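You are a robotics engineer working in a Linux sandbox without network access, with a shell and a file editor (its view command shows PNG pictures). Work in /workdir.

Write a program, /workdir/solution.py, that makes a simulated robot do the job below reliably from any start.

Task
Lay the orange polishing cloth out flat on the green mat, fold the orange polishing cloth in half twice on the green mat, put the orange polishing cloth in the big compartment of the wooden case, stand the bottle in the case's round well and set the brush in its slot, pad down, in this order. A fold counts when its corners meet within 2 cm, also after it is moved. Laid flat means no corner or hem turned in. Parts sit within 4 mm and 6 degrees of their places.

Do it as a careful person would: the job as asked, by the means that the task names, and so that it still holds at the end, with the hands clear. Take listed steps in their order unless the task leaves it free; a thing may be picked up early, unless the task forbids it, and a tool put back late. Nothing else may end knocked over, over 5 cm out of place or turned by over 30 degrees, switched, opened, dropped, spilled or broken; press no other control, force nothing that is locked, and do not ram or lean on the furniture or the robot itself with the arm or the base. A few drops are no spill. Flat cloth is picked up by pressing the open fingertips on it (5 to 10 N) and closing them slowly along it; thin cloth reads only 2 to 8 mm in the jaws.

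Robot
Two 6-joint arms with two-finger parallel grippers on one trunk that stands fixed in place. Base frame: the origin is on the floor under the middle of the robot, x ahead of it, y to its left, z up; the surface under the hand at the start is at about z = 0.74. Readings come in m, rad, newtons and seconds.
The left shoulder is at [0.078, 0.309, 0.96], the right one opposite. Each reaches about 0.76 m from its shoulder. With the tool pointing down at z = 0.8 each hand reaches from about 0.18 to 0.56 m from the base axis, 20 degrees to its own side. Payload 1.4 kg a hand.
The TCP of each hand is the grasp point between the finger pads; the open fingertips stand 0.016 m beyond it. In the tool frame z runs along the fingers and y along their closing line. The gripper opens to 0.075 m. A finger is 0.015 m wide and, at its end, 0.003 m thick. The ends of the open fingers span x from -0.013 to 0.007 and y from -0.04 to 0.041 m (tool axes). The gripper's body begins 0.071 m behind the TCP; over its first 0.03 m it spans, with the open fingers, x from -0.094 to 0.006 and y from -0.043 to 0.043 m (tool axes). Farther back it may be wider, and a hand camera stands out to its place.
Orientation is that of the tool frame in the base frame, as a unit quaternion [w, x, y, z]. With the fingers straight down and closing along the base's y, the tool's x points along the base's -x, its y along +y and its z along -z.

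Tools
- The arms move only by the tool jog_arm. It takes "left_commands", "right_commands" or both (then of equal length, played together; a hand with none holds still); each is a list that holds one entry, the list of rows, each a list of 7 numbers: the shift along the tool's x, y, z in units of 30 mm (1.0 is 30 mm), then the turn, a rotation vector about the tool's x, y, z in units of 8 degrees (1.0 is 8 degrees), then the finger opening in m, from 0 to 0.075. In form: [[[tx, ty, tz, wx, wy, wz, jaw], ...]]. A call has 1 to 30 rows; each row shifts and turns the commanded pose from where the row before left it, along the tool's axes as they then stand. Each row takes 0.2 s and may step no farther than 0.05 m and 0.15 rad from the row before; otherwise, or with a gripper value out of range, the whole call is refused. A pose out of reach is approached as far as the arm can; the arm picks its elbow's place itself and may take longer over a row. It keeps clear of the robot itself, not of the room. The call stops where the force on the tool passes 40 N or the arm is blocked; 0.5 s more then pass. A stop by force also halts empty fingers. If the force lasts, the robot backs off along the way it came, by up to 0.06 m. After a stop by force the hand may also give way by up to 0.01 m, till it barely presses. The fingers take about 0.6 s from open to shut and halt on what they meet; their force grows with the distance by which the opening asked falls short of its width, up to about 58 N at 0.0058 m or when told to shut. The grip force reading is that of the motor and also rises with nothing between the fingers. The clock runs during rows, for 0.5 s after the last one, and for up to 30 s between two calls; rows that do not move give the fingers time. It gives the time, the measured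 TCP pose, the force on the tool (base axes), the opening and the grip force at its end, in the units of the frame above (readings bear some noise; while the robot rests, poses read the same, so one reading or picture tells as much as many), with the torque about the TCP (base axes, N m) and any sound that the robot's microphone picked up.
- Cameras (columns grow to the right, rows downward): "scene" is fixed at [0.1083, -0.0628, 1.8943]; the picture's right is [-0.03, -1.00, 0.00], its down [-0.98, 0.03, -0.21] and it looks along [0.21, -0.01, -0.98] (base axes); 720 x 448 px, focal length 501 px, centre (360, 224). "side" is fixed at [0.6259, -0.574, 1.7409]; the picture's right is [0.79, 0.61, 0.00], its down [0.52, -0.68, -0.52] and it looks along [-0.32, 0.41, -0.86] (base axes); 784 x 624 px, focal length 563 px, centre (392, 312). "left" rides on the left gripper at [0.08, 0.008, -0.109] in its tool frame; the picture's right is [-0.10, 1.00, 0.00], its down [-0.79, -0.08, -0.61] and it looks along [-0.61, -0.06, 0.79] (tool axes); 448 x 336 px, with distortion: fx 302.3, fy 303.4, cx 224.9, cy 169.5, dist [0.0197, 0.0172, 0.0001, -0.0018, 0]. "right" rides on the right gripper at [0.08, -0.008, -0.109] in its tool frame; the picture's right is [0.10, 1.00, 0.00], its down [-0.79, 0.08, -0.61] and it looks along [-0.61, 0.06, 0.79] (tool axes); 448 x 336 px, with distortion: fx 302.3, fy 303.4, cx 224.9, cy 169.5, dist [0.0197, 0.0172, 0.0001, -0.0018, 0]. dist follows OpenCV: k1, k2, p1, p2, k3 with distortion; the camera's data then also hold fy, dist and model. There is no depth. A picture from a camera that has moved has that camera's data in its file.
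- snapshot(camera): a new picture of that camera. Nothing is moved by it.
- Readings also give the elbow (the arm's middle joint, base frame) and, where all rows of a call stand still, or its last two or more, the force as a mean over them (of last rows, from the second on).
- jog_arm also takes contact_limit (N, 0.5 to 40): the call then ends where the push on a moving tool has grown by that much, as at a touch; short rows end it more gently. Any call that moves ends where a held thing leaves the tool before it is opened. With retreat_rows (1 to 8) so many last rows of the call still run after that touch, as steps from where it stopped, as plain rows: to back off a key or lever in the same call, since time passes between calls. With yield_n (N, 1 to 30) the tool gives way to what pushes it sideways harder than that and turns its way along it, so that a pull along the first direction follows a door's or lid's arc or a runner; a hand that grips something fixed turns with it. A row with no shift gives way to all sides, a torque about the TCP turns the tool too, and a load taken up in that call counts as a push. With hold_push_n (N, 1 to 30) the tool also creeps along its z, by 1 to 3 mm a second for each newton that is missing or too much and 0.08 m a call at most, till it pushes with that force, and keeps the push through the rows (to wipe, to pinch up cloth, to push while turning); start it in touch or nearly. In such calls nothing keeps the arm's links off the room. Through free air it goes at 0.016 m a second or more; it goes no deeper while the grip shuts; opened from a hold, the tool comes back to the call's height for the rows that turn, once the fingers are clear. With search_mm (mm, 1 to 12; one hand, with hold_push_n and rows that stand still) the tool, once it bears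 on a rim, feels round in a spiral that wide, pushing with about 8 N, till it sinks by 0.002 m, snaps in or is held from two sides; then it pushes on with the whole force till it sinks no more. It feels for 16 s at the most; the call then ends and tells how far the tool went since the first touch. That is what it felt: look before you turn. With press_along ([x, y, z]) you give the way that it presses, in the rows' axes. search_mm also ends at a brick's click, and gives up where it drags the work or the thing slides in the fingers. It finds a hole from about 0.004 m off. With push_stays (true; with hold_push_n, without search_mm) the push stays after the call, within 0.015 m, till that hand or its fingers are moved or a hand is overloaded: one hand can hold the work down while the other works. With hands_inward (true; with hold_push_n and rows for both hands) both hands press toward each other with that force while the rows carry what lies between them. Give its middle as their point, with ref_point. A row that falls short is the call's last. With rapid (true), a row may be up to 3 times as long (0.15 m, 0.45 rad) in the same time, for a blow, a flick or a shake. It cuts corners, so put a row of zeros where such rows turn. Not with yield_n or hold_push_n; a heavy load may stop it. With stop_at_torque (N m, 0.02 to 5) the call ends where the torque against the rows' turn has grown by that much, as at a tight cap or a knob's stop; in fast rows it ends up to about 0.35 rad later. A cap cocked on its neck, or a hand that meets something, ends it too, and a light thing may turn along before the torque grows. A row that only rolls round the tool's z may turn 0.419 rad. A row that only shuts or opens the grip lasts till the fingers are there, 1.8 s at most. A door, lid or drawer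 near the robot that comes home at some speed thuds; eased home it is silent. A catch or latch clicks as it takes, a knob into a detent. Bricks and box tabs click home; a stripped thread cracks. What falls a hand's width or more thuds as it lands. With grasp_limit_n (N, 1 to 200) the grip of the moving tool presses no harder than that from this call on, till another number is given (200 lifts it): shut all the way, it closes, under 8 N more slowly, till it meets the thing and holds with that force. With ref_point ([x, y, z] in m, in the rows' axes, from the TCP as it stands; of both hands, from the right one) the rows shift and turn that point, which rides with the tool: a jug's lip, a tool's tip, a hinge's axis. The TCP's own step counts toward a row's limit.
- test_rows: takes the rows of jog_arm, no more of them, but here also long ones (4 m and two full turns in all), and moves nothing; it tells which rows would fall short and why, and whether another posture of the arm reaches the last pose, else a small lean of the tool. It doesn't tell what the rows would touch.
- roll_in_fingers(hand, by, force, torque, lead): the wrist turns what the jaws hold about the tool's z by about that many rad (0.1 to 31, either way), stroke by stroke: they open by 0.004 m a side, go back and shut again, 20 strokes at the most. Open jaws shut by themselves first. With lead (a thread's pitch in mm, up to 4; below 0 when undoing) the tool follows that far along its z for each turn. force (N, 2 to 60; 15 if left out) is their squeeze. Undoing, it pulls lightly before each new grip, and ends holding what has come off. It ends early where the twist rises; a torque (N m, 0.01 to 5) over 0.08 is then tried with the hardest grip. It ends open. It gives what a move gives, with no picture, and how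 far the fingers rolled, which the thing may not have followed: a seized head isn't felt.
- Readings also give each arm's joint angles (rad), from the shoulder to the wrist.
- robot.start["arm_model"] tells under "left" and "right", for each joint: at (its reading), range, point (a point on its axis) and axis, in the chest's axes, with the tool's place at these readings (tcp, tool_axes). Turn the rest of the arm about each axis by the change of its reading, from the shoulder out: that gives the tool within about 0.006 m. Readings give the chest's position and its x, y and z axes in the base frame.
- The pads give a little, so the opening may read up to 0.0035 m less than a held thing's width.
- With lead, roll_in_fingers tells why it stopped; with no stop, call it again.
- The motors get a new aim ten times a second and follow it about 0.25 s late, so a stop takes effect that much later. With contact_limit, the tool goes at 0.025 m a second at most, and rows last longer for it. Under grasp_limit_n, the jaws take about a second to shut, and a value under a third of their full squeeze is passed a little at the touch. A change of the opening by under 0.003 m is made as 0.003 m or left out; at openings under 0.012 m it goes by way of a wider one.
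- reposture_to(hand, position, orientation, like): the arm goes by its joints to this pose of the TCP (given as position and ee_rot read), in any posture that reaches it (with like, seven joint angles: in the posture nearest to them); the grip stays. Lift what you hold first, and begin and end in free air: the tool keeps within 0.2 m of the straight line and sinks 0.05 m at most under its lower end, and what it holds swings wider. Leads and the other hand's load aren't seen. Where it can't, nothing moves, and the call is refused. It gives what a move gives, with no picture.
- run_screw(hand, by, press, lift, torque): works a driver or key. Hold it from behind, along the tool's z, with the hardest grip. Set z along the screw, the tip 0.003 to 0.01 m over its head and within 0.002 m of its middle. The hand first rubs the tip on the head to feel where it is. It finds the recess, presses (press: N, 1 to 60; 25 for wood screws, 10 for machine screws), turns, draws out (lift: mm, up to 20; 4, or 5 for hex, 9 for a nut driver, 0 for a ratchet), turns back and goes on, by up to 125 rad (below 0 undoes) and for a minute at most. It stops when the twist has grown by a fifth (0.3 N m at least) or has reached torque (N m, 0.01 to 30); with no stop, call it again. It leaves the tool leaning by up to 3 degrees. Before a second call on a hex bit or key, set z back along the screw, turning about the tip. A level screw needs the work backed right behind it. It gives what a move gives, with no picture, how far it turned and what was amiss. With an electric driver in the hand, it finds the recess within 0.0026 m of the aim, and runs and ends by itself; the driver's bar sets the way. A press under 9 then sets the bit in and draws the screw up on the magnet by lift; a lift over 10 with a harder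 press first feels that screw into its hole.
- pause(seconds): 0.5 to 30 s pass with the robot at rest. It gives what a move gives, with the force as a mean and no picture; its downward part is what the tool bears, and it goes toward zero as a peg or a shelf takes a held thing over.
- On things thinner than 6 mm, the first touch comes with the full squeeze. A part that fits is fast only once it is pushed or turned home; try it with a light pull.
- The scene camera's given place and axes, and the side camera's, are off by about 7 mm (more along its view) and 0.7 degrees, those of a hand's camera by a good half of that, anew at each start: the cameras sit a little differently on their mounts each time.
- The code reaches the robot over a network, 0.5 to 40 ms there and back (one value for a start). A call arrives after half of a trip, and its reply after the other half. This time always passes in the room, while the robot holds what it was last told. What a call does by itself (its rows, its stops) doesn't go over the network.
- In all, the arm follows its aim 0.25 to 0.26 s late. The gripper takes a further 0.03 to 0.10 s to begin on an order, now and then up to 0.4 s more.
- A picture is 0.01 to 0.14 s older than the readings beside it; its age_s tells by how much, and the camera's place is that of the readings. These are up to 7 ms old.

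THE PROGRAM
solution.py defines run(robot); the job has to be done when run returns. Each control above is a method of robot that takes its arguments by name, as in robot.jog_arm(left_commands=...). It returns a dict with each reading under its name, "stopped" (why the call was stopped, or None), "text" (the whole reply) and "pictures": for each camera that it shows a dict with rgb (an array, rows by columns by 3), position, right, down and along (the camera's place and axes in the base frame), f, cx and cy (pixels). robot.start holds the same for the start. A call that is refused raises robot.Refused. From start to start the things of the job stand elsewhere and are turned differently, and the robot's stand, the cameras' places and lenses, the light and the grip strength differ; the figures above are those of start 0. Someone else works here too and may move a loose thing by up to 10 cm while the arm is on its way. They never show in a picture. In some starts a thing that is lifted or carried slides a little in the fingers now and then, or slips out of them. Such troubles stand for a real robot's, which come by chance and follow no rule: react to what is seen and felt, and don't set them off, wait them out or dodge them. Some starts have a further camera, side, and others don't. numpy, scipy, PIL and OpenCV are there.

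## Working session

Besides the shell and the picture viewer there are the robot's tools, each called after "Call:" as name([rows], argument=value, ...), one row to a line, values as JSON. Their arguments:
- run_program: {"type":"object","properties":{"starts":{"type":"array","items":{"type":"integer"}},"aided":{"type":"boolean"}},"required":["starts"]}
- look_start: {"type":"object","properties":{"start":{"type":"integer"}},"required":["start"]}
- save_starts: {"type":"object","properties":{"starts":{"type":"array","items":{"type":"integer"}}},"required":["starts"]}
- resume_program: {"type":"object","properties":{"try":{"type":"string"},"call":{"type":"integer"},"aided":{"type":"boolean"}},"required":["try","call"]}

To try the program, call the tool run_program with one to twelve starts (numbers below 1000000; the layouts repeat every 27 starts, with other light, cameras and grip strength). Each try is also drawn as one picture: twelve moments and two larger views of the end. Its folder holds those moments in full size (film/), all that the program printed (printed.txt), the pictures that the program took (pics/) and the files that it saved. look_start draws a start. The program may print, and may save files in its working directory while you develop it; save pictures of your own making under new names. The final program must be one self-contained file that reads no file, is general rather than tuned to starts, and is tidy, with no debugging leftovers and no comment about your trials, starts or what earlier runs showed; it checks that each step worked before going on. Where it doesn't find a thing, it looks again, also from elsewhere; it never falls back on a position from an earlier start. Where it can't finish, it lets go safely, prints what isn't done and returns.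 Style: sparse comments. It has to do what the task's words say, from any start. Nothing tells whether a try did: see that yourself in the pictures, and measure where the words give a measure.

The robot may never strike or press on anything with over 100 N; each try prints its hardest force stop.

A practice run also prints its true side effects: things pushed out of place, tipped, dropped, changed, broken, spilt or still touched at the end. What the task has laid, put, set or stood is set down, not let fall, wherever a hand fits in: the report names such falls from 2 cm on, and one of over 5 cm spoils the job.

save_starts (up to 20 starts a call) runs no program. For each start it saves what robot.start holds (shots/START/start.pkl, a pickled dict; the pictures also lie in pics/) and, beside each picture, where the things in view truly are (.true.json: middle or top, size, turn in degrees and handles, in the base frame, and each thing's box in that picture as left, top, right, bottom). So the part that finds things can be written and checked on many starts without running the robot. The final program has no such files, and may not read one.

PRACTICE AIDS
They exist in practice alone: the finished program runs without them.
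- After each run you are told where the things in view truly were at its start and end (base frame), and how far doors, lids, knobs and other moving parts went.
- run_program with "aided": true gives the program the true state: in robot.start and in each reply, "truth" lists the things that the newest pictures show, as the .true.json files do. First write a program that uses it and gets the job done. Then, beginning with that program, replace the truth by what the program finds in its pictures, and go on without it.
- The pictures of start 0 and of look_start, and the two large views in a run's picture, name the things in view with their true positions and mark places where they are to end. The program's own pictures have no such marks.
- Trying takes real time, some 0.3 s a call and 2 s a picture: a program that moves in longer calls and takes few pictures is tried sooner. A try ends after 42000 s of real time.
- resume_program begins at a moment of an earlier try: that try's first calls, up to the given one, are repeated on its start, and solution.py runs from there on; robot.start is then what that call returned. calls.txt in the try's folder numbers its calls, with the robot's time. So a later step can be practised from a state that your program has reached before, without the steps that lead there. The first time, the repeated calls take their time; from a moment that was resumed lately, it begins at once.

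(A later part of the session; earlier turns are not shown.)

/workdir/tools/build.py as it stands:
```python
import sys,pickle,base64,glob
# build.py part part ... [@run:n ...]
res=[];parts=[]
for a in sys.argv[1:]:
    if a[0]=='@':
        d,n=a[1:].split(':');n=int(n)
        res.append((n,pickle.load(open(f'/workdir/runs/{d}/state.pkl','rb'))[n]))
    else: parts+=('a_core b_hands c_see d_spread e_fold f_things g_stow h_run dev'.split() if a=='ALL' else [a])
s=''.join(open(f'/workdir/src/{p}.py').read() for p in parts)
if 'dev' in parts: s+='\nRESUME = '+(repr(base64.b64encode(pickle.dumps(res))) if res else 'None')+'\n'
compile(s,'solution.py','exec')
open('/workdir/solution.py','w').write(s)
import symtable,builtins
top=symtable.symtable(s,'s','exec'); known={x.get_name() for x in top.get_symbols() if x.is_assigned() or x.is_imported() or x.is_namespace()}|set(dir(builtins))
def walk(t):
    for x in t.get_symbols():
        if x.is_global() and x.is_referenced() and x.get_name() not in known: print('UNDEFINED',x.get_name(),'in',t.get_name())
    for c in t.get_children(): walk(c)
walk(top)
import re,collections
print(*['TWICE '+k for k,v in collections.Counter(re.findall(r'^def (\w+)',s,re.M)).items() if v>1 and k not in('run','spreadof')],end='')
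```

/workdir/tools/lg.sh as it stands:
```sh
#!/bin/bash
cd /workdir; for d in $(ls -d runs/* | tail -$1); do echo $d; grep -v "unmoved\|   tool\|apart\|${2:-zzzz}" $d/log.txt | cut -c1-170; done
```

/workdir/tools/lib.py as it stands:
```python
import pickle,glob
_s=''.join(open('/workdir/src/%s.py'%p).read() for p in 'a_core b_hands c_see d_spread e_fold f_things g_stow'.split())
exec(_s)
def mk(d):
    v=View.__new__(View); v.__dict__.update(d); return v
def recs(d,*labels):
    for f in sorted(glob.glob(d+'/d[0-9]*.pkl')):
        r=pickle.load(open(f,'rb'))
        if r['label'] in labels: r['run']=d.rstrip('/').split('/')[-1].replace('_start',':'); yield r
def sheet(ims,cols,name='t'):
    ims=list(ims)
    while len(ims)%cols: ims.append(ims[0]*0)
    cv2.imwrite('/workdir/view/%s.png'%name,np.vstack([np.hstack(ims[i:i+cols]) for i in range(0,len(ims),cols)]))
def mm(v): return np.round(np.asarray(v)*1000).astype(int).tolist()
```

Call:
resume_program(try="129_start0", call=140, aided=true)

```text
start 0: the program ran to its end; ended at 281 s after 33 calls; force stops 0; side effects: none; picture: runs/141_start0/film.png
truly, at the start (base frame, m): orange polishing cloth middle [0.447, -0.444, 0.756], its own corners [[0.411, -0.342, 0.741], [0.452, -0.416, 0.741], [0.53, -0.51, 0.741], [0.487, -0.414, 0.741]], 26% lying open; green mat top [0.475, -0.155, 0.74], turned -90.0 degrees; big compartment of the wooden case top [0.435, 0.198, 0.75], turned -90.0 degrees; cleaner bottle middle [0.5, 0.435, 0.789], turned -43.0 degrees; record brush middle [0.399, 0.332, 0.76], turned -81.0 degrees; cleaning job tray middle [0.435, 0.21, 0.747], turned -90.0 degrees; wooden case middle [0.435, 0.168, 0.758], turned -90.0 degrees
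truly, at the end (base frame, m): orange polishing cloth middle [0.439, -0.046, 0.743], its own corners [[0.44, -0.129, 0.748], [0.446, -0.126, 0.741], [0.44, -0.132, 0.743], [0.436, -0.127, 0.747]], 27% lying open; green mat top [0.475, -0.155, 0.74], turned -90.0 degrees; big compartment of the wooden case top [0.435, 0.198, 0.75], turned -90.0 degrees; cleaner bottle middle [0.5, 0.435, 0.789], turned -43.0 degrees; record brush middle [0.399, 0.332, 0.76], turned -81.0 degrees; cleaning job tray middle [0.435, 0.21, 0.747], turned -90.0 degrees; wooden case middle [0.435, 0.168, 0.758], turned -90.0 degrees
truly, parts that move: channel one fader slides from 0 (shut) to 70 (open) mm: 0 at the start, 0 to 0 on the way, 0 at the end; channel two fader slides from 0 (shut) to 70 (open) mm: 8 at the start, 8 to 8 on the way, 8 at the end; channel three fader slides from 0 (shut) to 70 (open) mm: 4 at the start, 4 to 4 on the way, 4 at the end; channel four fader slides from 0 (shut) to 70 (open) mm: 0 at the start, 0 to 0 on the way, 0 at the end; channel five fader slides from 0 (shut) to 70 (open) mm: 8 at the start, 8 to 8 on the way, 8 at the end
```

Call:
resume_program(try="131_start1", call=140, aided=true)

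```text
start 1: the program ran to its end; ended at 292 s after 33 calls; force stops 0; side effects: none; picture: runs/142_start1/film.png
truly, at the start (base frame, m): orange polishing cloth middle [0.497, -0.466, 0.757], its own corners [[0.425, -0.378, 0.741], [0.483, -0.442, 0.741], [0.597, -0.46, 0.741], [0.466, -0.53, 0.741]], 27% lying open; green mat top [0.525, -0.155, 0.74], turned -90.0 degrees; big compartment of the wooden case top [0.485, 0.198, 0.75], turned -90.0 degrees; cleaner bottle middle [0.554, 0.421, 0.789], turned 162.0 degrees; record brush middle [0.449, 0.332, 0.76], turned -81.0 degrees; cleaning job tray middle [0.485, 0.21, 0.747], turned -90.0 degrees; wooden case middle [0.485, 0.168, 0.758], turned -90.0 degrees
truly, at the end (base frame, m): orange polishing cloth middle [0.496, -0.059, 0.744], its own corners [[0.541, -0.125, 0.745], [0.495, -0.136, 0.75], [0.549, -0.136, 0.743], [0.548, -0.127, 0.741]], 30% lying open; green mat top [0.525, -0.155, 0.74], turned -90.0 degrees; big compartment of the wooden case top [0.485, 0.198, 0.75], turned -90.0 degrees; cleaner bottle middle [0.554, 0.421, 0.789], turned 162.0 degrees; record brush middle [0.449, 0.332, 0.76], turned -81.0 degrees; cleaning job tray middle [0.485, 0.21, 0.747], turned -90.0 degrees; wooden case middle [0.485, 0.168, 0.758], turned -90.0 degrees
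```

Call:
resume_program(try="132_start8", call=170, aided=true)

```text
start 8: the program ran to its end; ended at 344 s after 32 calls; force stops 0; side effects: none; picture: runs/143_start8/film.png
truly, at the start (base frame, m): orange polishing cloth middle [0.462, -0.385, 0.754], its own corners [[0.44, -0.281, 0.741], [0.469, -0.356, 0.741], [0.56, -0.476, 0.741], [0.374, -0.395, 0.741]], 35% lying open; green mat top [0.425, -0.055, 0.74], turned -90.0 degrees; big compartment of the wooden case top [0.385, 0.298, 0.75], turned -90.0 degrees; cleaner bottle middle [0.453, 0.543, 0.789], turned -13.0 degrees; record brush middle [0.349, 0.432, 0.76], turned -81.0 degrees; cleaning job tray middle [0.385, 0.31, 0.747], turned -90.0 degrees; wooden case middle [0.385, 0.268, 0.758], turned -90.0 degrees
truly, at the end (base frame, m): orange polishing cloth middle [0.387, -0.019, 0.744], its own corners [[0.391, -0.103, 0.744], [0.386, -0.1, 0.744], [0.39, -0.106, 0.741], [0.402, -0.101, 0.742]], 27% lying open; green mat top [0.425, -0.055, 0.74], turned -90.0 degrees; big compartment of the wooden case top [0.385, 0.298, 0.75], turned -90.0 degrees; cleaner bottle middle [0.453, 0.543, 0.789], turned -13.0 degrees; record brush middle [0.349, 0.432, 0.76], turned -81.0 degrees; cleaning job tray middle [0.385, 0.31, 0.747], turned -90.0 degrees; wooden case middle [0.385, 0.268, 0.758], turned -90.0 degrees; channel one fader middle [0.384, -0.697, 0.789], slid to 0.0 (shut 0.0, open 0.07); channel two fader middle [0.381, -0.728, 0.789], slid to 0.008 (shut 0.0, open 0.07); channel three fader middle [0.366, -0.755, 0.789], slid to 0.004 (shut 0.0, open 0.07); channel four fader middle [0.351, -0.781, 0.789], slid to 0.0 (shut 0.0, open 0.07);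 channel five fader middle [0.347, -0.812, 0.789], slid to 0.008 (shut 0.0, open 0.07)
truly, parts that move: channel one fader slides from 0 (shut) to 70 (open) mm: 0 at the start, 0 to 0 on the way, 0 at the end; channel two fader slides from 0 (shut) to 70 (open) mm: 8 at the start, 8 to 8 on the way, 8 at the end; channel three fader slides from 0 (shut) to 70 (open) mm: 4 at the start, 4 to 4 on the way, 4 at the end; channel four fader slides from 0 (shut) to 70 (open) mm: 0 at the start, 0 to 0 on the way, 0 at the end; channel five fader slides from 0 (shut) to 70 (open) mm: 8 at the start, 8 to 8 on the way, 8 at the end
```

```bash
cd /workdir && python3 tools/build.py ALL vb exp60 $(cat tools/strip.txt)
```

```text
(no output)
```

Call:
resume_program(try="129_start0", call=140, aided=true)

```text
start 0: the program ran to its end; ended at 292 s after 36 calls; force stops 0; side effects: none; picture: runs/144_start0/film.png
truly, at the start (base frame, m): orange polishing cloth middle [0.447, -0.444, 0.756], its own corners [[0.411, -0.342, 0.741], [0.452, -0.416, 0.741], [0.53, -0.51, 0.741], [0.487, -0.414, 0.741]], 26% lying open; green mat top [0.475, -0.155, 0.74], turned -90.0 degrees; big compartment of the wooden case top [0.435, 0.198, 0.75], turned -90.0 degrees; cleaner bottle middle [0.5, 0.435, 0.789], turned -43.0 degrees; record brush middle [0.399, 0.332, 0.76], turned -81.0 degrees; cleaning job tray middle [0.435, 0.21, 0.747], turned -90.0 degrees; wooden case middle [0.435, 0.168, 0.758], turned -90.0 degrees
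truly, at the end (base frame, m): orange polishing cloth middle [0.447, -0.048, 0.744], its own corners [[0.448, -0.135, 0.748], [0.446, -0.124, 0.74], [0.442, -0.125, 0.741], [0.448, -0.133, 0.747]], 27% lying open; green mat top [0.475, -0.155, 0.74], turned -90.0 degrees; big compartment of the wooden case top [0.435, 0.198, 0.75], turned -90.0 degrees; cleaner bottle middle [0.5, 0.435, 0.789], turned -43.0 degrees; record brush middle [0.399, 0.332, 0.76], turned -81.0 degrees; cleaning job tray middle [0.435, 0.21, 0.747], turned -90.0 degrees; wooden case middle [0.435, 0.168, 0.758], turned -90.0 degrees; channel one fader middle [0.434, -0.797, 0.789], slid to 0.0 (shut 0.0, open 0.07)
truly, parts that move: channel one fader slides from 0 (shut) to 70 (open) mm: 0 at the start, 0 to 0 on the way, 0 at the end
```

Call:
resume_program(try="132_start8", call=170, aided=true)

```text
start 8: the program ran to its end; ended at 348 s after 35 calls; force stops 0; side effects: none; picture: runs/145_start8/film.png
truly, at the start (base frame, m): orange polishing cloth middle [0.462, -0.385, 0.754], its own corners [[0.44, -0.281, 0.741], [0.469, -0.356, 0.741], [0.56, -0.476, 0.741], [0.374, -0.395, 0.741]], 35% lying open; green mat top [0.425, -0.055, 0.74], turned -90.0 degrees; big compartment of the wooden case top [0.385, 0.298, 0.75], turned -90.0 degrees; cleaner bottle middle [0.453, 0.543, 0.789], turned -13.0 degrees; record brush middle [0.349, 0.432, 0.76], turned -81.0 degrees; cleaning job tray middle [0.385, 0.31, 0.747], turned -90.0 degrees; wooden case middle [0.385, 0.268, 0.758], turned -90.0 degrees
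truly, at the end (base frame, m): orange polishing cloth middle [0.389, -0.027, 0.744], its own corners [[0.396, -0.113, 0.741], [0.395, -0.109, 0.741], [0.357, -0.112, 0.741], [0.381, -0.108, 0.742]], 30% lying open; green mat top [0.425, -0.055, 0.74], turned -90.0 degrees; big compartment of the wooden case top [0.385, 0.298, 0.75], turned -90.0 degrees; cleaner bottle middle [0.453, 0.543, 0.789], turned -13.0 degrees; record brush middle [0.349, 0.432, 0.76], turned -81.0 degrees; cleaning job tray middle [0.385, 0.31, 0.747], turned -90.0 degrees; wooden case middle [0.385, 0.268, 0.758], turned -90.0 degrees; channel one fader middle [0.384, -0.697, 0.789], slid to 0.0 (shut 0.0, open 0.07); channel two fader middle [0.381, -0.728, 0.789], slid to 0.008 (shut 0.0, open 0.07); channel three fader middle [0.366, -0.755, 0.789], slid to 0.004 (shut 0.0, open 0.07); channel four fader middle [0.351, -0.781, 0.789], slid to 0.0 (shut 0.0, open 0.07); channel five fader middle [0.347, -0.812, 0.789], slid to 0.008 (shut 0.0, open 0.07)
truly, parts that move: channel one fader slides from 0 (shut) to 70 (open) mm: 0 at the start, 0 to 0 on the way, 0 at the end; channel two fader slides from 0 (shut) to 70 (open) mm: 8 at the start, 8 to 8 on the way, 8 at the end; channel three fader slides from 0 (shut) to 70 (open) mm: 4 at the start, 4 to 4 on the way, 4 at the end; channel four fader slides from 0 (shut) to 70 (open) mm: 0 at the start, 0 to 0 on the way, 0 at the end; channel five fader slides from 0 (shut) to 70 (open) mm: 8 at the start, 8 to 8 on the way, 8 at the end
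```

```bash
cd /workdir; tools/lg.sh 5 'down2\|arch'; S=0.3 python3 tools/fp.py f,survey 9 220 141_* 142_* 143_* 144_* 145_*
```

```text
runs/141_start0
  [150] begun    [[13,2],[14,5],[-11,0],[-12,1]] w [19, 486] [[0, 3, 2], [0, -2, 1]]
  [155] lift     [[34,18],[34,23],[-37,2],[-39,3]] w [19, 749] [[0, 1, 57], [-4, 37, 34]]
  [157] shut     [[53,12],[54,17],[-58,-1],[-62,0]] w [19, 27] [[0, 1, 57], [-5, 37, 32]]
[163 263s] hang2 open 0.07 top 196 [[-243,-52,72],[-227,-51,71],[-238,-52,66],[-244,-45,67]] w [300, 27]
[173 281s] fold_twice [93, 121, 7] open 0.27 top 17 [[-35,26,8],[-29,29,1],[-35,23,3],[-39,28,7]] w [239, 243]
   spread 10/12 extents [136, 130] yaw -0.76
runs/142_start1
  [150] begun    [[14,4],[13,-3],[-13,-1],[-12,0]] w [23, 488] [[1, 0, 2], [1, -2, 0]]
  [155] lift     [[31,16],[30,9],[-39,2],[-40,2]] w [23, 749] [[-2, 0, 54], [-1, 36, 30]]
  [157] shut     [[63,8],[48,4],[-54,-8],[-57,-7]] w [23, 78] [[-2, 0, 54], [-1, 37, 28]]
[163 274s] hang2 open 0.09 top 194 [[-244,-60,72],[-257,-36,56],[-228,-83,82],[-221,-78,86]] w [296, 78]
[173 292s] fold_twice [91, 114, 14] open 0.30 top 19 [[16,30,5],[-30,19,10],[24,19,3],[23,28,1]] w [265, 246]
   spread 54/55 extents [143, 148] yaw -0.30
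runs/143_start8
  [180] begun    [[15,2],[14,0],[-12,4],[-13,3]] w [22, 487] [[-2, 2, 2], [3, -4, 0]]
  [185] lift     [[42,10],[40,8],[-40,5],[-40,4]] w [22, 750] [[-2, 2, 58], [1, 29, 33]]
  [187] shut     [[69,3],[64,4],[-62,-2],[-63,-6]] w [22, 25] [[-2, 2, 58], [1, 28, 33]]
[193 327s] hang2 open 0.08 top 196 [[-239,-124,70],[-242,-116,67],[-224,-123,62],[-227,-125,75]] w [301, 25]
[202 344s] fold_twice [93, 122, 5] open 0.27 top 28 [[-34,-48,4],[-39,-45,4],[-35,-51,1],[-23,-46,2]] w [242, 254]
   spread 16/16 extents [128, 132] yaw -0.72
runs/144_start0
[147 239s] shut tilt 0.20 open 0.49 top 16 [[-114,35,6],[140,57,6],[141,60,1],[-113,38,4]] w [19, 251]
  [150] wedged   [[6,11],[5,16],[-2,19],[-3,20]] w [19, 741] [[1, 1, 64], [-1, -9, 41]]
  [154] begun    [[18,6],[17,12],[-13,10],[-15,11]] w [19, 490] [[1, 1, 64], [-1, -1, 1]]
  [158] lift     [[15,8],[13,14],[-14,9],[-16,10]] w [19, 749] [[1, 1, 64], [-4, 45, 24]]
  [160] shut     [[44,17],[43,24],[-44,24],[-44,27]] w [19, 27] [[1, 1, 64], [-3, 46, 23]]
[166 270s] hang2 open 0.08 top 196 [[-243,-48,60],[-213,-32,60],[-224,-37,59],[-240,-41,57]] w [300, 27]
[176 292s] fold_twice_b [108, 115, 8] open 0.27 top 27 [[-27,20,8],[-29,31,0],[-33,30,1],[-27,22,7]] w [239, 255]
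   spread 12/14 extents [130, 139] yaw -0.77
runs/145_start8
[177 294s] shut tilt 0.00 open 0.50 top 16 [[-113,-52,1],[-107,-47,1],[146,-33,4],[136,-39,1]] w [15, 248]
  [180] wedged   [[10,24],[10,20],[2,12],[2,14]] w [15, 738] [[0, 1, 63], [3, -10, 44]]
  [184] begun    [[22,19],[21,15],[-11,4],[-10,4]] w [15, 487] [[0, 1, 63], [1, -3, 1]]
  [188] lift     [[19,20],[19,16],[-15,0],[-14,0]] w [15, 750] [[0, 1, 63], [1, 42, 27]]
  [190] shut     [[46,24],[45,20],[-38,19],[-34,19]] w [15, 25] [[0, 1, 63], [1, 43, 25]]
[196 331s] hang2 open 0.07 top 188 [[-244,-125,52],[-243,-122,57],[-223,-95,30],[-231,-106,51]] w [298, 25]
[205 348s] fold_twice_b [98, 120, 13] open 0.30 top 31 [[-29,-58,1],[-30,-54,1],[-68,-57,1],[-44,-53,2]] w [267, 245]
   spread 39/39 extents [146, 139] yaw 0.69
```

View /workdir/view/t.png

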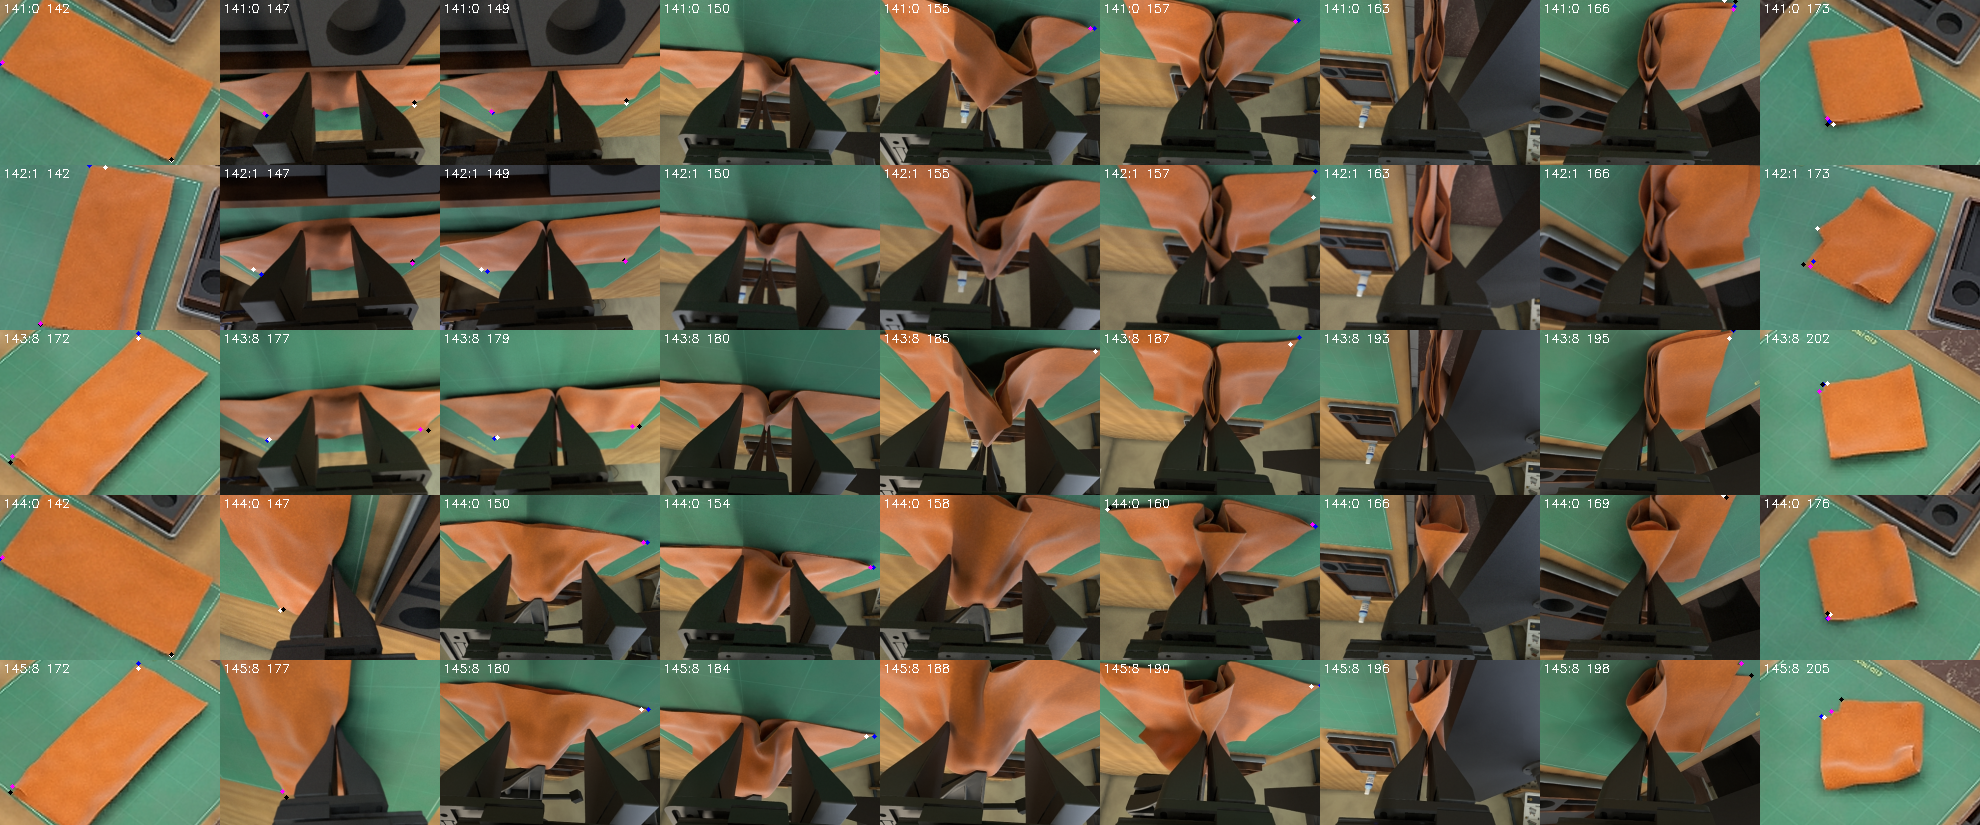

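```bash
cd /workdir && ls && ls src && wc -l src/*.py && cat src/e_fold.py
```

```text
pics
runs
shots
solution.py
src
src_bak_060
src_bak_108
src_bak_127
src_bak_128
src_bak_136
start0
tools
view
a_core.py
b_hands.py
c_see.py
d_spread.py
dev.py
e_fold.py
exp1.py
exp10.py
exp11.py
exp12.py
exp13.py
exp14.py
exp15.py
exp16.py
exp17.py
exp18.py
exp19.py
exp2.py
exp20.py
exp21.py
exp22.py
exp23.py
exp24.py
exp25.py
exp26.py
exp27.py
exp28.py
exp29.py
exp3.py
exp30.py
exp31.py
exp32.py
exp33.py
exp34.py
exp35.py
exp36.py
exp37.py
exp38.py
exp4.py
exp40.py
exp41.py
exp42.py
exp43.py
exp44.py
exp45.py
exp46.py
exp47.py
exp48.py
exp49.py
exp5.py
exp50.py
exp51.py
exp52.py
exp53.py
exp54.py
exp55.py
exp56.py
exp57.py
exp58.py
exp59.py
exp6.py
exp60.py
exp61.py
exp7.py
exp8.py
exp9.py
exp_cal.py
f_things.py
full.py
g_stow.py
h_run.py
k.py
kin0.py
old_fold.py
vb.py
x_util.py
   608 src/a_core.py
   211 src/b_hands.py
   128 src/c_see.py
   313 src/d_spread.py
    95 src/dev.py
   320 src/e_fold.py
    47 src/exp1.py
    36 src/exp10.py
    16 src/exp11.py
    21 src/exp12.py
    22 src/exp13.py
     4 src/exp14.py
    15 src/exp15.py
    21 src/exp16.py
    29 src/exp17.py
    18 src/exp18.py
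     5 src/exp19.py
    19 src/exp2.py
    19 src/exp20.py
    30 src/exp21.py
    27 src/exp22.py
    21 src/exp23.py
    21 src/exp24.py
    40 src/exp25.py
    46 src/exp26.py
    66 src/exp27.py
    49 src/exp28.py
    28 src/exp29.py
    60 src/exp3.py
    33 src/exp30.py
    57 src/exp31.py
    51 src/exp32.py
    11 src/exp33.py
    23 src/exp34.py
    34 src/exp35.py
    27 src/exp36.py
    47 src/exp37.py
    72 src/exp38.py
    37 src/exp4.py
    16 src/exp40.py
    18 src/exp41.py
    30 src/exp42.py
    31 src/exp43.py
    10 src/exp44.py
    36 src/exp45.py
    21 src/exp46.py
    21 src/exp47.py
    20 src/exp48.py
     8 src/exp49.py
    25 src/exp5.py
    38 src/exp50.py
    19 src/exp51.py
    32 src/exp52.py
    12 src/exp53.py
    36 src/exp54.py
    10 src/exp55.py
    64 src/exp56.py
    13 src/exp57.py
    39 src/exp58.py
    25 src/exp59.py
    36 src/exp6.py
     9 src/exp60.py
    19 src/exp61.py
    28 src/exp7.py
     5 src/exp8.py
    50 src/exp9.py
    49 src/exp_cal.py
   191 src/f_things.py
     4 src/full.py
   237 src/g_stow.py
    32 src/h_run.py
    31 src/k.py
    45 src/kin0.py
   167 src/old_fold.py
     1 src/vb.py
    54 src/x_util.py
  4209 total


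# ---------------------------------------------------------------- folding and packing the cloth

BRINK = (-0.04, 0.07), (-0.015, 0.04), (0.03, 0.028)
G2, IC = 0.046, 0.005  # DEV
HT, TURN, CY, SY, ST1, H0, HS = 0.4, 0.8, 0.0, -0.05, 0.003, 0.03, 0.03  # DEV
BEND, RUN, TRAIL, HB, BEND2, RUN2, TRAIL2, HB2 = 0.14, 0.02, 0.095, 0.045, 0.08, 0.02, 0.1, 0.035  # DEV
INSET, PUSH = 0.014, 7.0
GL, EL, GUIDE, H, HL, SPAN, TR, SLOPE, TURNL, TURNR = 0.074, 0.05, 0.075, 0.06, 0.035, 0.064, 0.7, 0.3, 0.1, 0.1  # DEV
GP, LE2, LE3 = 0.036, 0.7, 0.7  # DEV
IL, TL, G1, CL, SK, SR, CX = 0.011, 0.35, 0.046, 0.55, -0.4, 0, 0.008  # DEV


def unmoved(view, shape):
    """Whether a hand's camera still finds the cloth where the survey did."""
    cloth, bare = (view.sample(mask, shape.grid.points(0.004)) > 0.5 for mask in cloth_pixels(view))
    depth = ndi.distance_transform_edt(shape.mask) - ndi.distance_transform_edt(~shape.mask)
    depth *= shape.grid.step
    steep = np.linalg.norm(shape.grid.xy - view.pos[:2], axis=-1) < 1.6 * (view.pos[2] - TABLE)
    wrong = steep & (bare & (depth > 0.012) | cloth & (depth < -0.015) & (depth > -0.035))
    if wrong.sum() * shape.grid.step ** 2 > 1e-4: print('   unmoved', int(wrong.sum() * shape.grid.step ** 2 * 1e6)); _moved.append((view.__dict__, shape.mask, shape.grid.origin)); pickle.dump(_moved, open('moved.pkl', 'wb'))  # DEV
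    return wrong.sum() * shape.grid.step ** 2 < 0.0005


def pinch_middle(rig, places, gap, ease):
    if not pinch(rig, places, gap, PUSH, ease=ease):
        iron(rig, places, min(gap + 0.004, OPEN))
        raise Setback("the pinch missed the cloth")


def fold_once(rig, shape):
    """Both hands lift the cloth by its middle line, give it a quarter turn and lay one half on the other."""
    mat, places, beside = rig.mat, {}, rig.home(rig.right)
    corners = shape.box()[0]
    hems = {side: (corners[1, side] + corners[-1, side]) / 2 for side in (1, -1)}
    centre, across = (hems[1] + hems[-1]) / 2, unit(hems[1] - hems[-1])
    yaw = heading(across) - np.pi / 2
    for arm, inset, least in ((rig.left, IL, TL), (rig.right, 0.028, 0.0)):
        xy = rim(shape, centre, arm.sign * across) - arm.sign * inset * across
        tools = (pinch_tool(rig, arm, xy, yaw - np.pi / 2, slack, least, beside, [0]) for slack in (0.3, 0.5))
        R = next((R for R in tools if R is not None), None)
        must(R is not None, "the cloth is out of reach")
        print('   tool %s %.2f %.2f' % (arm.side, facing(R), np.arccos(-R[2, 2])))  # DEV
        places[arm], arm.body, beside = (xy, R), wrap(yaw - facing(R)), tipped(xy, 0, R)
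    must(hover(rig, places, GAP) and all(unmoved(rig.look(arm), shape) for arm in places), "the cloth has been moved")
    pinch_middle(rig, places, G1, G1 - 0.027)
    shot(rig, rig.left, 'g'); shot(rig, rig.right, 'g'); say(rig, 'pinched1')  # DEV
    span, middle = between(rig), (tip(rig.left) + tip(rig.right))[:2] / 2

    def go(*path, **options):
        goals = {arm: [] for arm in rig.arms}
        for xy, height, course in path:
            pose, half = None, span / 2 + 0.003 * (height < 0.025)
            for arm in (rig.right, rig.left):
                pose = nearest(rig, arm, xy + arm.sign * half * way(course + np.pi / 2), height,
                               rot([0, 0, course - yaw]) @ places[arm][1], pose)
                goals[arm].append(pose)
        must(rig.move(goals, **options))

    x, y = np.clip(mat.local([0.45, CY]), (-0.024, -0.05), (0.0, 0.12))
    pivot, leftward = mat.point(x - BEND, y - 0.11 - RUN), mat.yaw + np.pi / 2
    brink, crease = mat.point(rig.edge, y - 0.11 - RUN - BEND), mat.point(x, y)
    go((middle, 0.06, yaw), (middle, 0.15, yaw), speed=0.1)
    go(*[(xy, 0.15, mat.yaw) for xy in np.linspace(middle, brink - 0.045 * way(mat.yaw), 9)[1:]], rest=2)
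    shot(rig, 'side' if 'side' in rig.fixed else 'scene', 'g'); say(rig, 'hang1')  # DEV
    go(*[(brink + s * way(mat.yaw), height, mat.yaw) for s, height in BRINK],
       *[(pivot + BEND * way(course - np.pi / 2) + TRAIL * way(course), HB, course)
         for course in np.linspace(mat.yaw, leftward, 14)],
       (crease - 0.02 * way(leftward), 0.022, leftward), (crease, 0.008, leftward), speed=0.12, rest=1)
    shot(rig, rig.right, 'g'); say(rig, 'down1')  # DEV
    unclasp(rig, rig.arms, 0.02)
    go((crease + 0.03 * way(leftward), 0.01, leftward), (crease + 0.035 * way(leftward), 0.05, leftward), speed=0.08)
    for arm in rig.arms:
        back_off(rig, [arm])
        rig.park(arm)


def rim(shape, centre, outward):
    """The middle of the outline's side that faces this way."""
    d = shape.ring - centre
    far = (d @ outward)[(np.abs(cross(d, outward)) < 0.03) & (d @ outward > 0.03)]
    must(len(far), "the cloth has been moved")
    return centre + np.median(far) * outward


def wedge(rig, shape, centre, yaw, stack):
    """One finger of the left hand bears on the folded cloth while the other wedges under its crease, which runs along
    `yaw` to the left of the centre. Unlike a pinch, this takes all layers."""
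    arm, gap, outward = rig.left, GP, way(yaw + np.pi / 2)
    inner = centre + 0.035 * outward

    def closing(width, tilt, rise=0.0):
        lean = np.arcsin(min(stack / (width + 0.003), 0.55))
        R, toe = tool(yaw, tilt, -lean), np.array([min(0.005, 0.04 * tilt - 0.003), -width / 2, TIP])
        return (at(inner, min(stack, np.sin(lean) * (width + 0.003)) + rise) - R @ toe, R), toe

    def bearing(width, push):
        pose, toe = closing(width, tilt)
        return arm.pressing(pose, push, toe)

    tilt = max(np.arange(0, 0.65, 0.05), key=lambda t: min(0.12, *(arm.margin(closing(w, t)[0]) for w in (gap, 0.006))))
    must(arm.margin(closing(gap, tilt)[0]) > 0.03, "the cloth is out of reach")
    must(hover(rig, {arm: (inner, tool(yaw, tilt))}, gap))
    view = rig.look(arm)
    must(unmoved(view, shape), "the cloth has been moved")
    inner = rim(Shape([view], Grid(inner, 0.06, 0.0005), height=stack), centre, outward) - (gap - 0.008) * outward
    must(rig.move({arm: [closing(gap, tilt, rise)[0] for rise in (0.04, 0.006)]}, speed=0.1))
    rig.send({arm: [(bearing(gap, push), gap) for push in (0, 2.5, 5, 5)]
              + [(bearing(width, 5), width) for width in np.arange(gap - 0.004, 0.011, -0.004)]
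              + [(bearing(0.006, 5), 0)] * 2})
    shot(rig, arm, 'f'); say(rig, 'shut tilt %.2f' % tilt)  # DEV
    must(clasps(arm), "the left hand missed the crease")
    return inner, tilt


def fold_twice_b(rig, shape):
    """The left hand lifts the middle of the strip's crease and the right one starts an arch at the hems. It then
    shuts on the ridge between the two, lifts it and lays half on half."""
    left, right = rig.arms
    centre, yaw, _ = shape.misfit(STRIP)
    across, R = way(yaw + np.pi / 2), tool(yaw + np.pi / 2, 0.6)
    hem = rim(shape, centre, -across) + INSET * across
    must(right.margin(tipped(hem, 0, R)) > 0.02, "the cloth is out of reach")
    c0 = own(rig); order = np.lexsort((c0[:, 2], c0[:, 0] > hem[0]))  # DEV
    def look(s): shot(rig, right, 'f'); checkpoint(rig); print('  [%d] %-8s' % (rig.robot.n, s), str(mm((own(rig) - c0)[order, :2])).replace(' ', ''), 'w', mm([left.width * 10, right.width * 10]), [mm(tip(a) - [*xy, 0]) for a, xy in ((left, crease), (right, hem))])  # DEV
    crease, tilt = wedge(rig, shape, centre, yaw, ST1)
    lead(rig, left, crease, yaw, tilt, [(0, 0.015, -0.5), (0, 0.04, -0.9), (0, H, -1.2)], speed=0.08)
    must(rig.swing({right: tipped(hem - 0.01 * across, 0.04, R)}, jaw=GL))
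    look('wedged')  # DEV
    hem = rim(Shape([rig.look(right)], Grid(hem, 0.06, 0.0005)), centre, -across) + INSET * across
    must(rig.move({right: [tipped(hem, height, R) for height in (0.03, 0.012)]}, speed=0.12))
    steps = [(push, GL) for push in (0, 3, 6, 9)] + [(9, jaw) for jaw in np.linspace(GL, EL, 7)[1:]]
    must(rig.send({right: [(right.pressing(tipped(hem, 0, R), push), jaw) for push, jaw in steps]}))
    look('begun')  # DEV
    rig.move({right: tipped(hem, HL, R)}, speed=0.08)
    rig.grip([right], OPEN, 3)
    must(rig.move({right: [tipped(centre, height, R) for height in (HL, HS)]}, speed=0.08))
    look('lift'); print('   apart', mm(apart({a: a.aim for a in rig.arms})))  # DEV
    rig.grip([right], 0, 10)
    look('shut')  # DEV
    must(clasps(right), "the right hand missed the ridge")
    unclasp(rig, [left], 0.03)
    lead(rig, left, crease, yaw, tilt, [(0.04, H + 0.02, -1.1), (0.06, H + 0.07, -0.5)])
    rig.park(left)
    say(rig, 'arch')  # DEV
    lay_square(rig, yaw)


def fold_twice(rig, shape):
    """The left hand lifts the middle of the strip's crease and the right one starts an arch at the hems. It then
    shuts on the ridge between the two, lifts it and lays half on half."""
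    left, right = rig.arms
    centre, yaw, _ = shape.misfit(STRIP)
    across = way(yaw + np.pi / 2)

    def place(arm, shape):
        xy = rim(shape, centre, arm.sign * across) - arm.sign * (INSET if arm is right else IC) * across
        tools = [tool(yaw - arm.sign * np.pi / 2, tilt) for tilt in np.arange(0.6, 0.29, -0.02)]
        return xy, next((R for R in tools if clear(rig, tipped(xy, 0, R))), tools[-1])

    def bear(*steps):
        must(rig.send({arm: [(arm.pressing(tipped(xy, 0, R), push), jaw) for push, jaw in own]
                       for (arm, (xy, R)), own in zip(places.items(), steps)}))

    places = {arm: place(arm, shape) for arm in rig.arms}
    must(all(arm.margin(tipped(xy, 0, R)) > 0.02 for arm, (xy, R) in places.items()), "the cloth is out of reach")
    left.jaw, right.jaw = G2, GL
    must(rig.swing({arm: tipped(xy, 0.04, R) for arm, (xy, R) in places.items()}))
    view = rig.look(right)
    must(unmoved(view, shape), "the cloth has been moved")
    places[right] = place(right, Shape([view], Grid(places[right][0], 0.06, 0.0005)))
    crease = places[left][0]
    c0 = own(rig); order = np.lexsort((c0[:, 2], c0[:, 0] > centre[0]))  # DEV
    def look(s): shot(rig, right, 'f'); checkpoint(rig); print('  [%d] %-8s' % (rig.robot.n, s), str(mm((own(rig) - c0)[order, :2])).replace(' ', ''), 'w', mm([left.width * 10, right.width * 10]), [mm(tip(a) - [*xy, 0]) for a, (xy, R) in places.items()])  # DEV
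    must(rig.move({arm: [tipped(xy, h, R) for h in (0.03, 0.012)] for arm, (xy, R) in places.items()}, speed=0.12))
    bear([(push, G2) for push in (0, 2, 5, 7)], [(push, GL) for push in (0, 3, 6, 9)])
    shot(rig, left, 'f')  # DEV
    bear([(7, jaw) for jaw in np.linspace(G2, 0.014, 7)[1:]] + [(LIGHT, jaw) for jaw in (0.014, 0.014, 0.014, 0.007, 0)],
         [(9, jaw) for jaw in np.linspace(GL, EL, 7)[1:]])
    shot(rig, left, 'f'); look('begun')  # DEV
    rig.move({arm: tipped(xy, HL, R) for arm, (xy, R) in places.items()}, speed=0.08)
    must(clasps(left), "the pinch missed the cloth")
    rig.grip([right], OPEN, 3)
    must(rig.move({left: nearest(rig, left, crease, H, tool(yaw - np.pi / 2, TR))}, speed=0.08))
    must(rig.move({right: [tipped(crease - SPAN * across, height, tool(yaw + np.pi / 2, 0.65))
                           for height in (HL, HS)]}, speed=0.08))
    look('lift')  # DEV
    rig.grip([right], 0, 10)
    look('shut')  # DEV
    must(clasps(right), "the right hand missed the ridge")
    unclasp(rig, [left], 0.03)
    must(rig.move({left: [tipped(crease + s * across, height, left.aim[1])
                          for s, height in ((0.03, 0.075), (0.06, 0.12))]}, speed=0.1))
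    rig.park(left)
    say(rig, 'arch')  # DEV
    lay_square(rig, yaw)


def lead(rig, arm, origin, yaw, tilt, path, speed=0.1, rest=0):
    """Takes a hand, a crease along `yaw` in its jaws, through (shift to the left, height, lean)."""
    poses = [nearest(rig, arm, origin + s * way(yaw + np.pi / 2), height, tool(yaw, tilt, lean))
             for s, height, lean in path]
    must(rig.move({arm: poses}, speed=speed, rest=rest))


def lay_square(rig, yaw):
    mat, arm = rig.mat, rig.right

    def go(*path, **options):
        must(rig.move({arm: [nearest(rig, arm, xy, height, tool(course + np.pi / 2, HT, lean))
                             for xy, height, course, lean in path]}, **options))

    last = mat.yaw + TURN
    crease = mat.point(-0.05, np.clip(SY - mat.centre[1], -0.07, 0.08)) + 0.05 * way(last)
    pivot = crease - (0.11 + RUN2) * way(last) + BEND2 * way(last + np.pi / 2)
    brink = mat.point(rig.edge, mat.local(pivot)[1] - BEND2)
    go((tip(arm), 0.08, yaw, 0), (tip(arm), 0.15, yaw, 0), speed=0.1)
    go(*[(xy, 0.15, mat.yaw, 0) for xy in np.linspace(tip(arm)[:2], brink - 0.045 * way(mat.yaw), 5)[1:]], rest=2)
    shot(rig, arm, 'f'); say(rig, 'hang2')  # DEV
    go(*[(brink + s * way(mat.yaw), height, mat.yaw, 0.5) for s, height in BRINK],
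       *[(pivot + BEND2 * way(course - np.pi / 2) + TRAIL2 * way(course), HB2, course, LE2)
         for course in np.linspace(mat.yaw, last, 7)],
       (crease, 0.016, last, LE2), speed=0.1, rest=1)
    shot(rig, arm, 'f'); say(rig, 'down2')  # DEV
    unclasp(rig, [arm], 0.022)
    go((crease + 0.03 * way(last), 0.018, last, LE2), (crease + 0.04 * way(last), 0.06, last, 0.3), speed=0.08)


def pack(rig, shape):
    """The cloth hangs flat from the upright hand; its tail is drawn over the bay's wall to keep all layers taut."""
    centre, yaw, _ = shape.misfit(SQUARE)
    yaw = rig.mat.yaw + TURN + wrap(yaw - rig.mat.yaw - TURN, np.pi / 2) - np.pi / 2
    crease, tilt = wedge(rig, shape, centre, yaw, 0.006)
    lead(rig, rig.left, crease, yaw, tilt, [(-0.005, 0.03, -0.3), (-0.03, 0.08, 0), (-0.06, 0.125, 0), (-0.06, 0.17, 0)])
    bay, yaw = rig.case.point(BAY), heading(rig.case.R[:, 1]) - np.pi / 2
    lead(rig, rig.left, bay, yaw, tilt, [(0.11, 0.17, 0), (0.11, 0.13, 0)], speed=0.15, rest=2)
    shot(rig, rig.left, 'h'); checkpoint(rig)  # DEV
    lead(rig, rig.left, bay, yaw, tilt, [(0.075, 0.105, 0.1), (0.03, 0.075, 0.4), (-0.005, 0.05, 0.7), (-0.03, 0.03, LE3),
                               (-0.046, 0.022, LE3)], rest=1)
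    unclasp(rig, [rig.left], 0.018)
    lead(rig, rig.left, bay, yaw, tilt, [(-0.058, 0.03, LE3), (-0.078, 0.052, LE3), (-0.078, 0.1, 0.5)], speed=0.08)


def on_case(rig):
    """The cloth in or on the case, whose wood is of its hue but darker."""
    rig.left.jaw = OPEN
    view = inspect(rig, rig.left, at(rig.case.point(BAY), FLOOR), 0.24)
    keep(rig, 'bay', [view])  # DEV
    return Shape([view], Grid(rig.case.point((0, 0)), 0.24, 0.001), height=FLOOR + 0.004, dimmest=-0.55)


def is_packed(rig):
    shape = on_case(rig)
    if shape.area > 0.001: print('   bay', spreadof(rig), mm(shape.misfit(SQUARE)[2]), mm(np.ptp(shape.ring, axis=0)), mm(np.abs([rig.case.local(xy) - BAY for xy in shape.ring]).max(0)))  # DEV
    return shape.fits(SQUARE, 0.014) and max(np.abs(rig.case.local(xy) - BAY).max() for xy in shape.ring) < 0.083


def fetch(rig):
    """Takes hold of the cloth if it lies in the case or on top of it."""
    arm = rig.left
    for _ in range(3):
        rig.park()
        on_table = survey(rig).area
        shape = on_case(rig)
        local = np.abs((shape.grid.xy - rig.case.point(BAY)) @ rig.case.R[:2, :2]).max(-1)
        depth = ndi.distance_transform_edt(shape.mask) * shape.grid.step
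        in_bay = depth * (local < 0.045)
        if in_bay.max() > 0.02:
            depth, floor = in_bay, FLOOR
        elif on_table < 0.003 and depth.max() > 0.015:
            floor = RIM
        else:
            return False
        xy = shape.grid.xy.reshape(-1, 2)[np.argmax(depth)]
        R = reach(rig, arm, xy, floor, arm.bearing(xy), 0.1)[1]
        rig.swing({arm: tipped(xy, 0.09, R)}, jaw=GAP)
        if pinch(rig, {arm: (xy, R)}, GAP, 6.0, floor + 0.003):
            arm.body = 0.0
            carry(rig, {arm: [[*xy, 0.28, facing(R)]]})
            return True
        release(rig, [arm])
    return False


def advance(rig, step, shape, size):
    """Tries the step, and again if the cloth is left as it was; returns the outline that comes of it."""
    for _ in range(3):
        try:
            step(rig, shape)
            done = True
        except Setback as setback:
            print('  setback', step.__name__, setback)  # DEV
            must(not any(arm.holding for arm in rig.arms), setback)
            done = False
        release(rig, rig.arms)
        shape = survey(rig)
        say(rig, step.__name__ + ' %s' % (mm([shape.misfit(z)[2] for z in (FLAT, STRIP, SQUARE)]) if shape.area > 0.001 else None))  # DEV
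        if shape.area > 0.001: print('   spread', spreadof(rig), 'extents', mm(cv2.minAreaRect(shape.ring.astype(np.float32))[1]), 'yaw %.2f' % shape.misfit(size)[1])  # DEV
        if done or not shape.fits(size, 0.007 if size == FLAT else 0.012):
            break
    return shape


def fold_and_pack(rig):
    for _ in range(10):
        try:
            shape = advance(rig, fold_once, spread(rig), FLAT)
            must(shape.fits(STRIP, 0.011), "the first fold is askew")
            shape = advance(rig, fold_twice, shape, STRIP)
            must(shape.fits(SQUARE, 0.011), "the second fold is askew")
            locate_case(rig)
            advance(rig, pack, shape, SQUARE)
            must(is_packed(rig), "the cloth does not lie folded in the case")
            return
        except Setback as setback:
            print("Spreading the cloth anew:", setback)
        if not any(arm.holding for arm in rig.arms):
            fetch(rig)
    raise Failed("the cloth would not stay folded")
```

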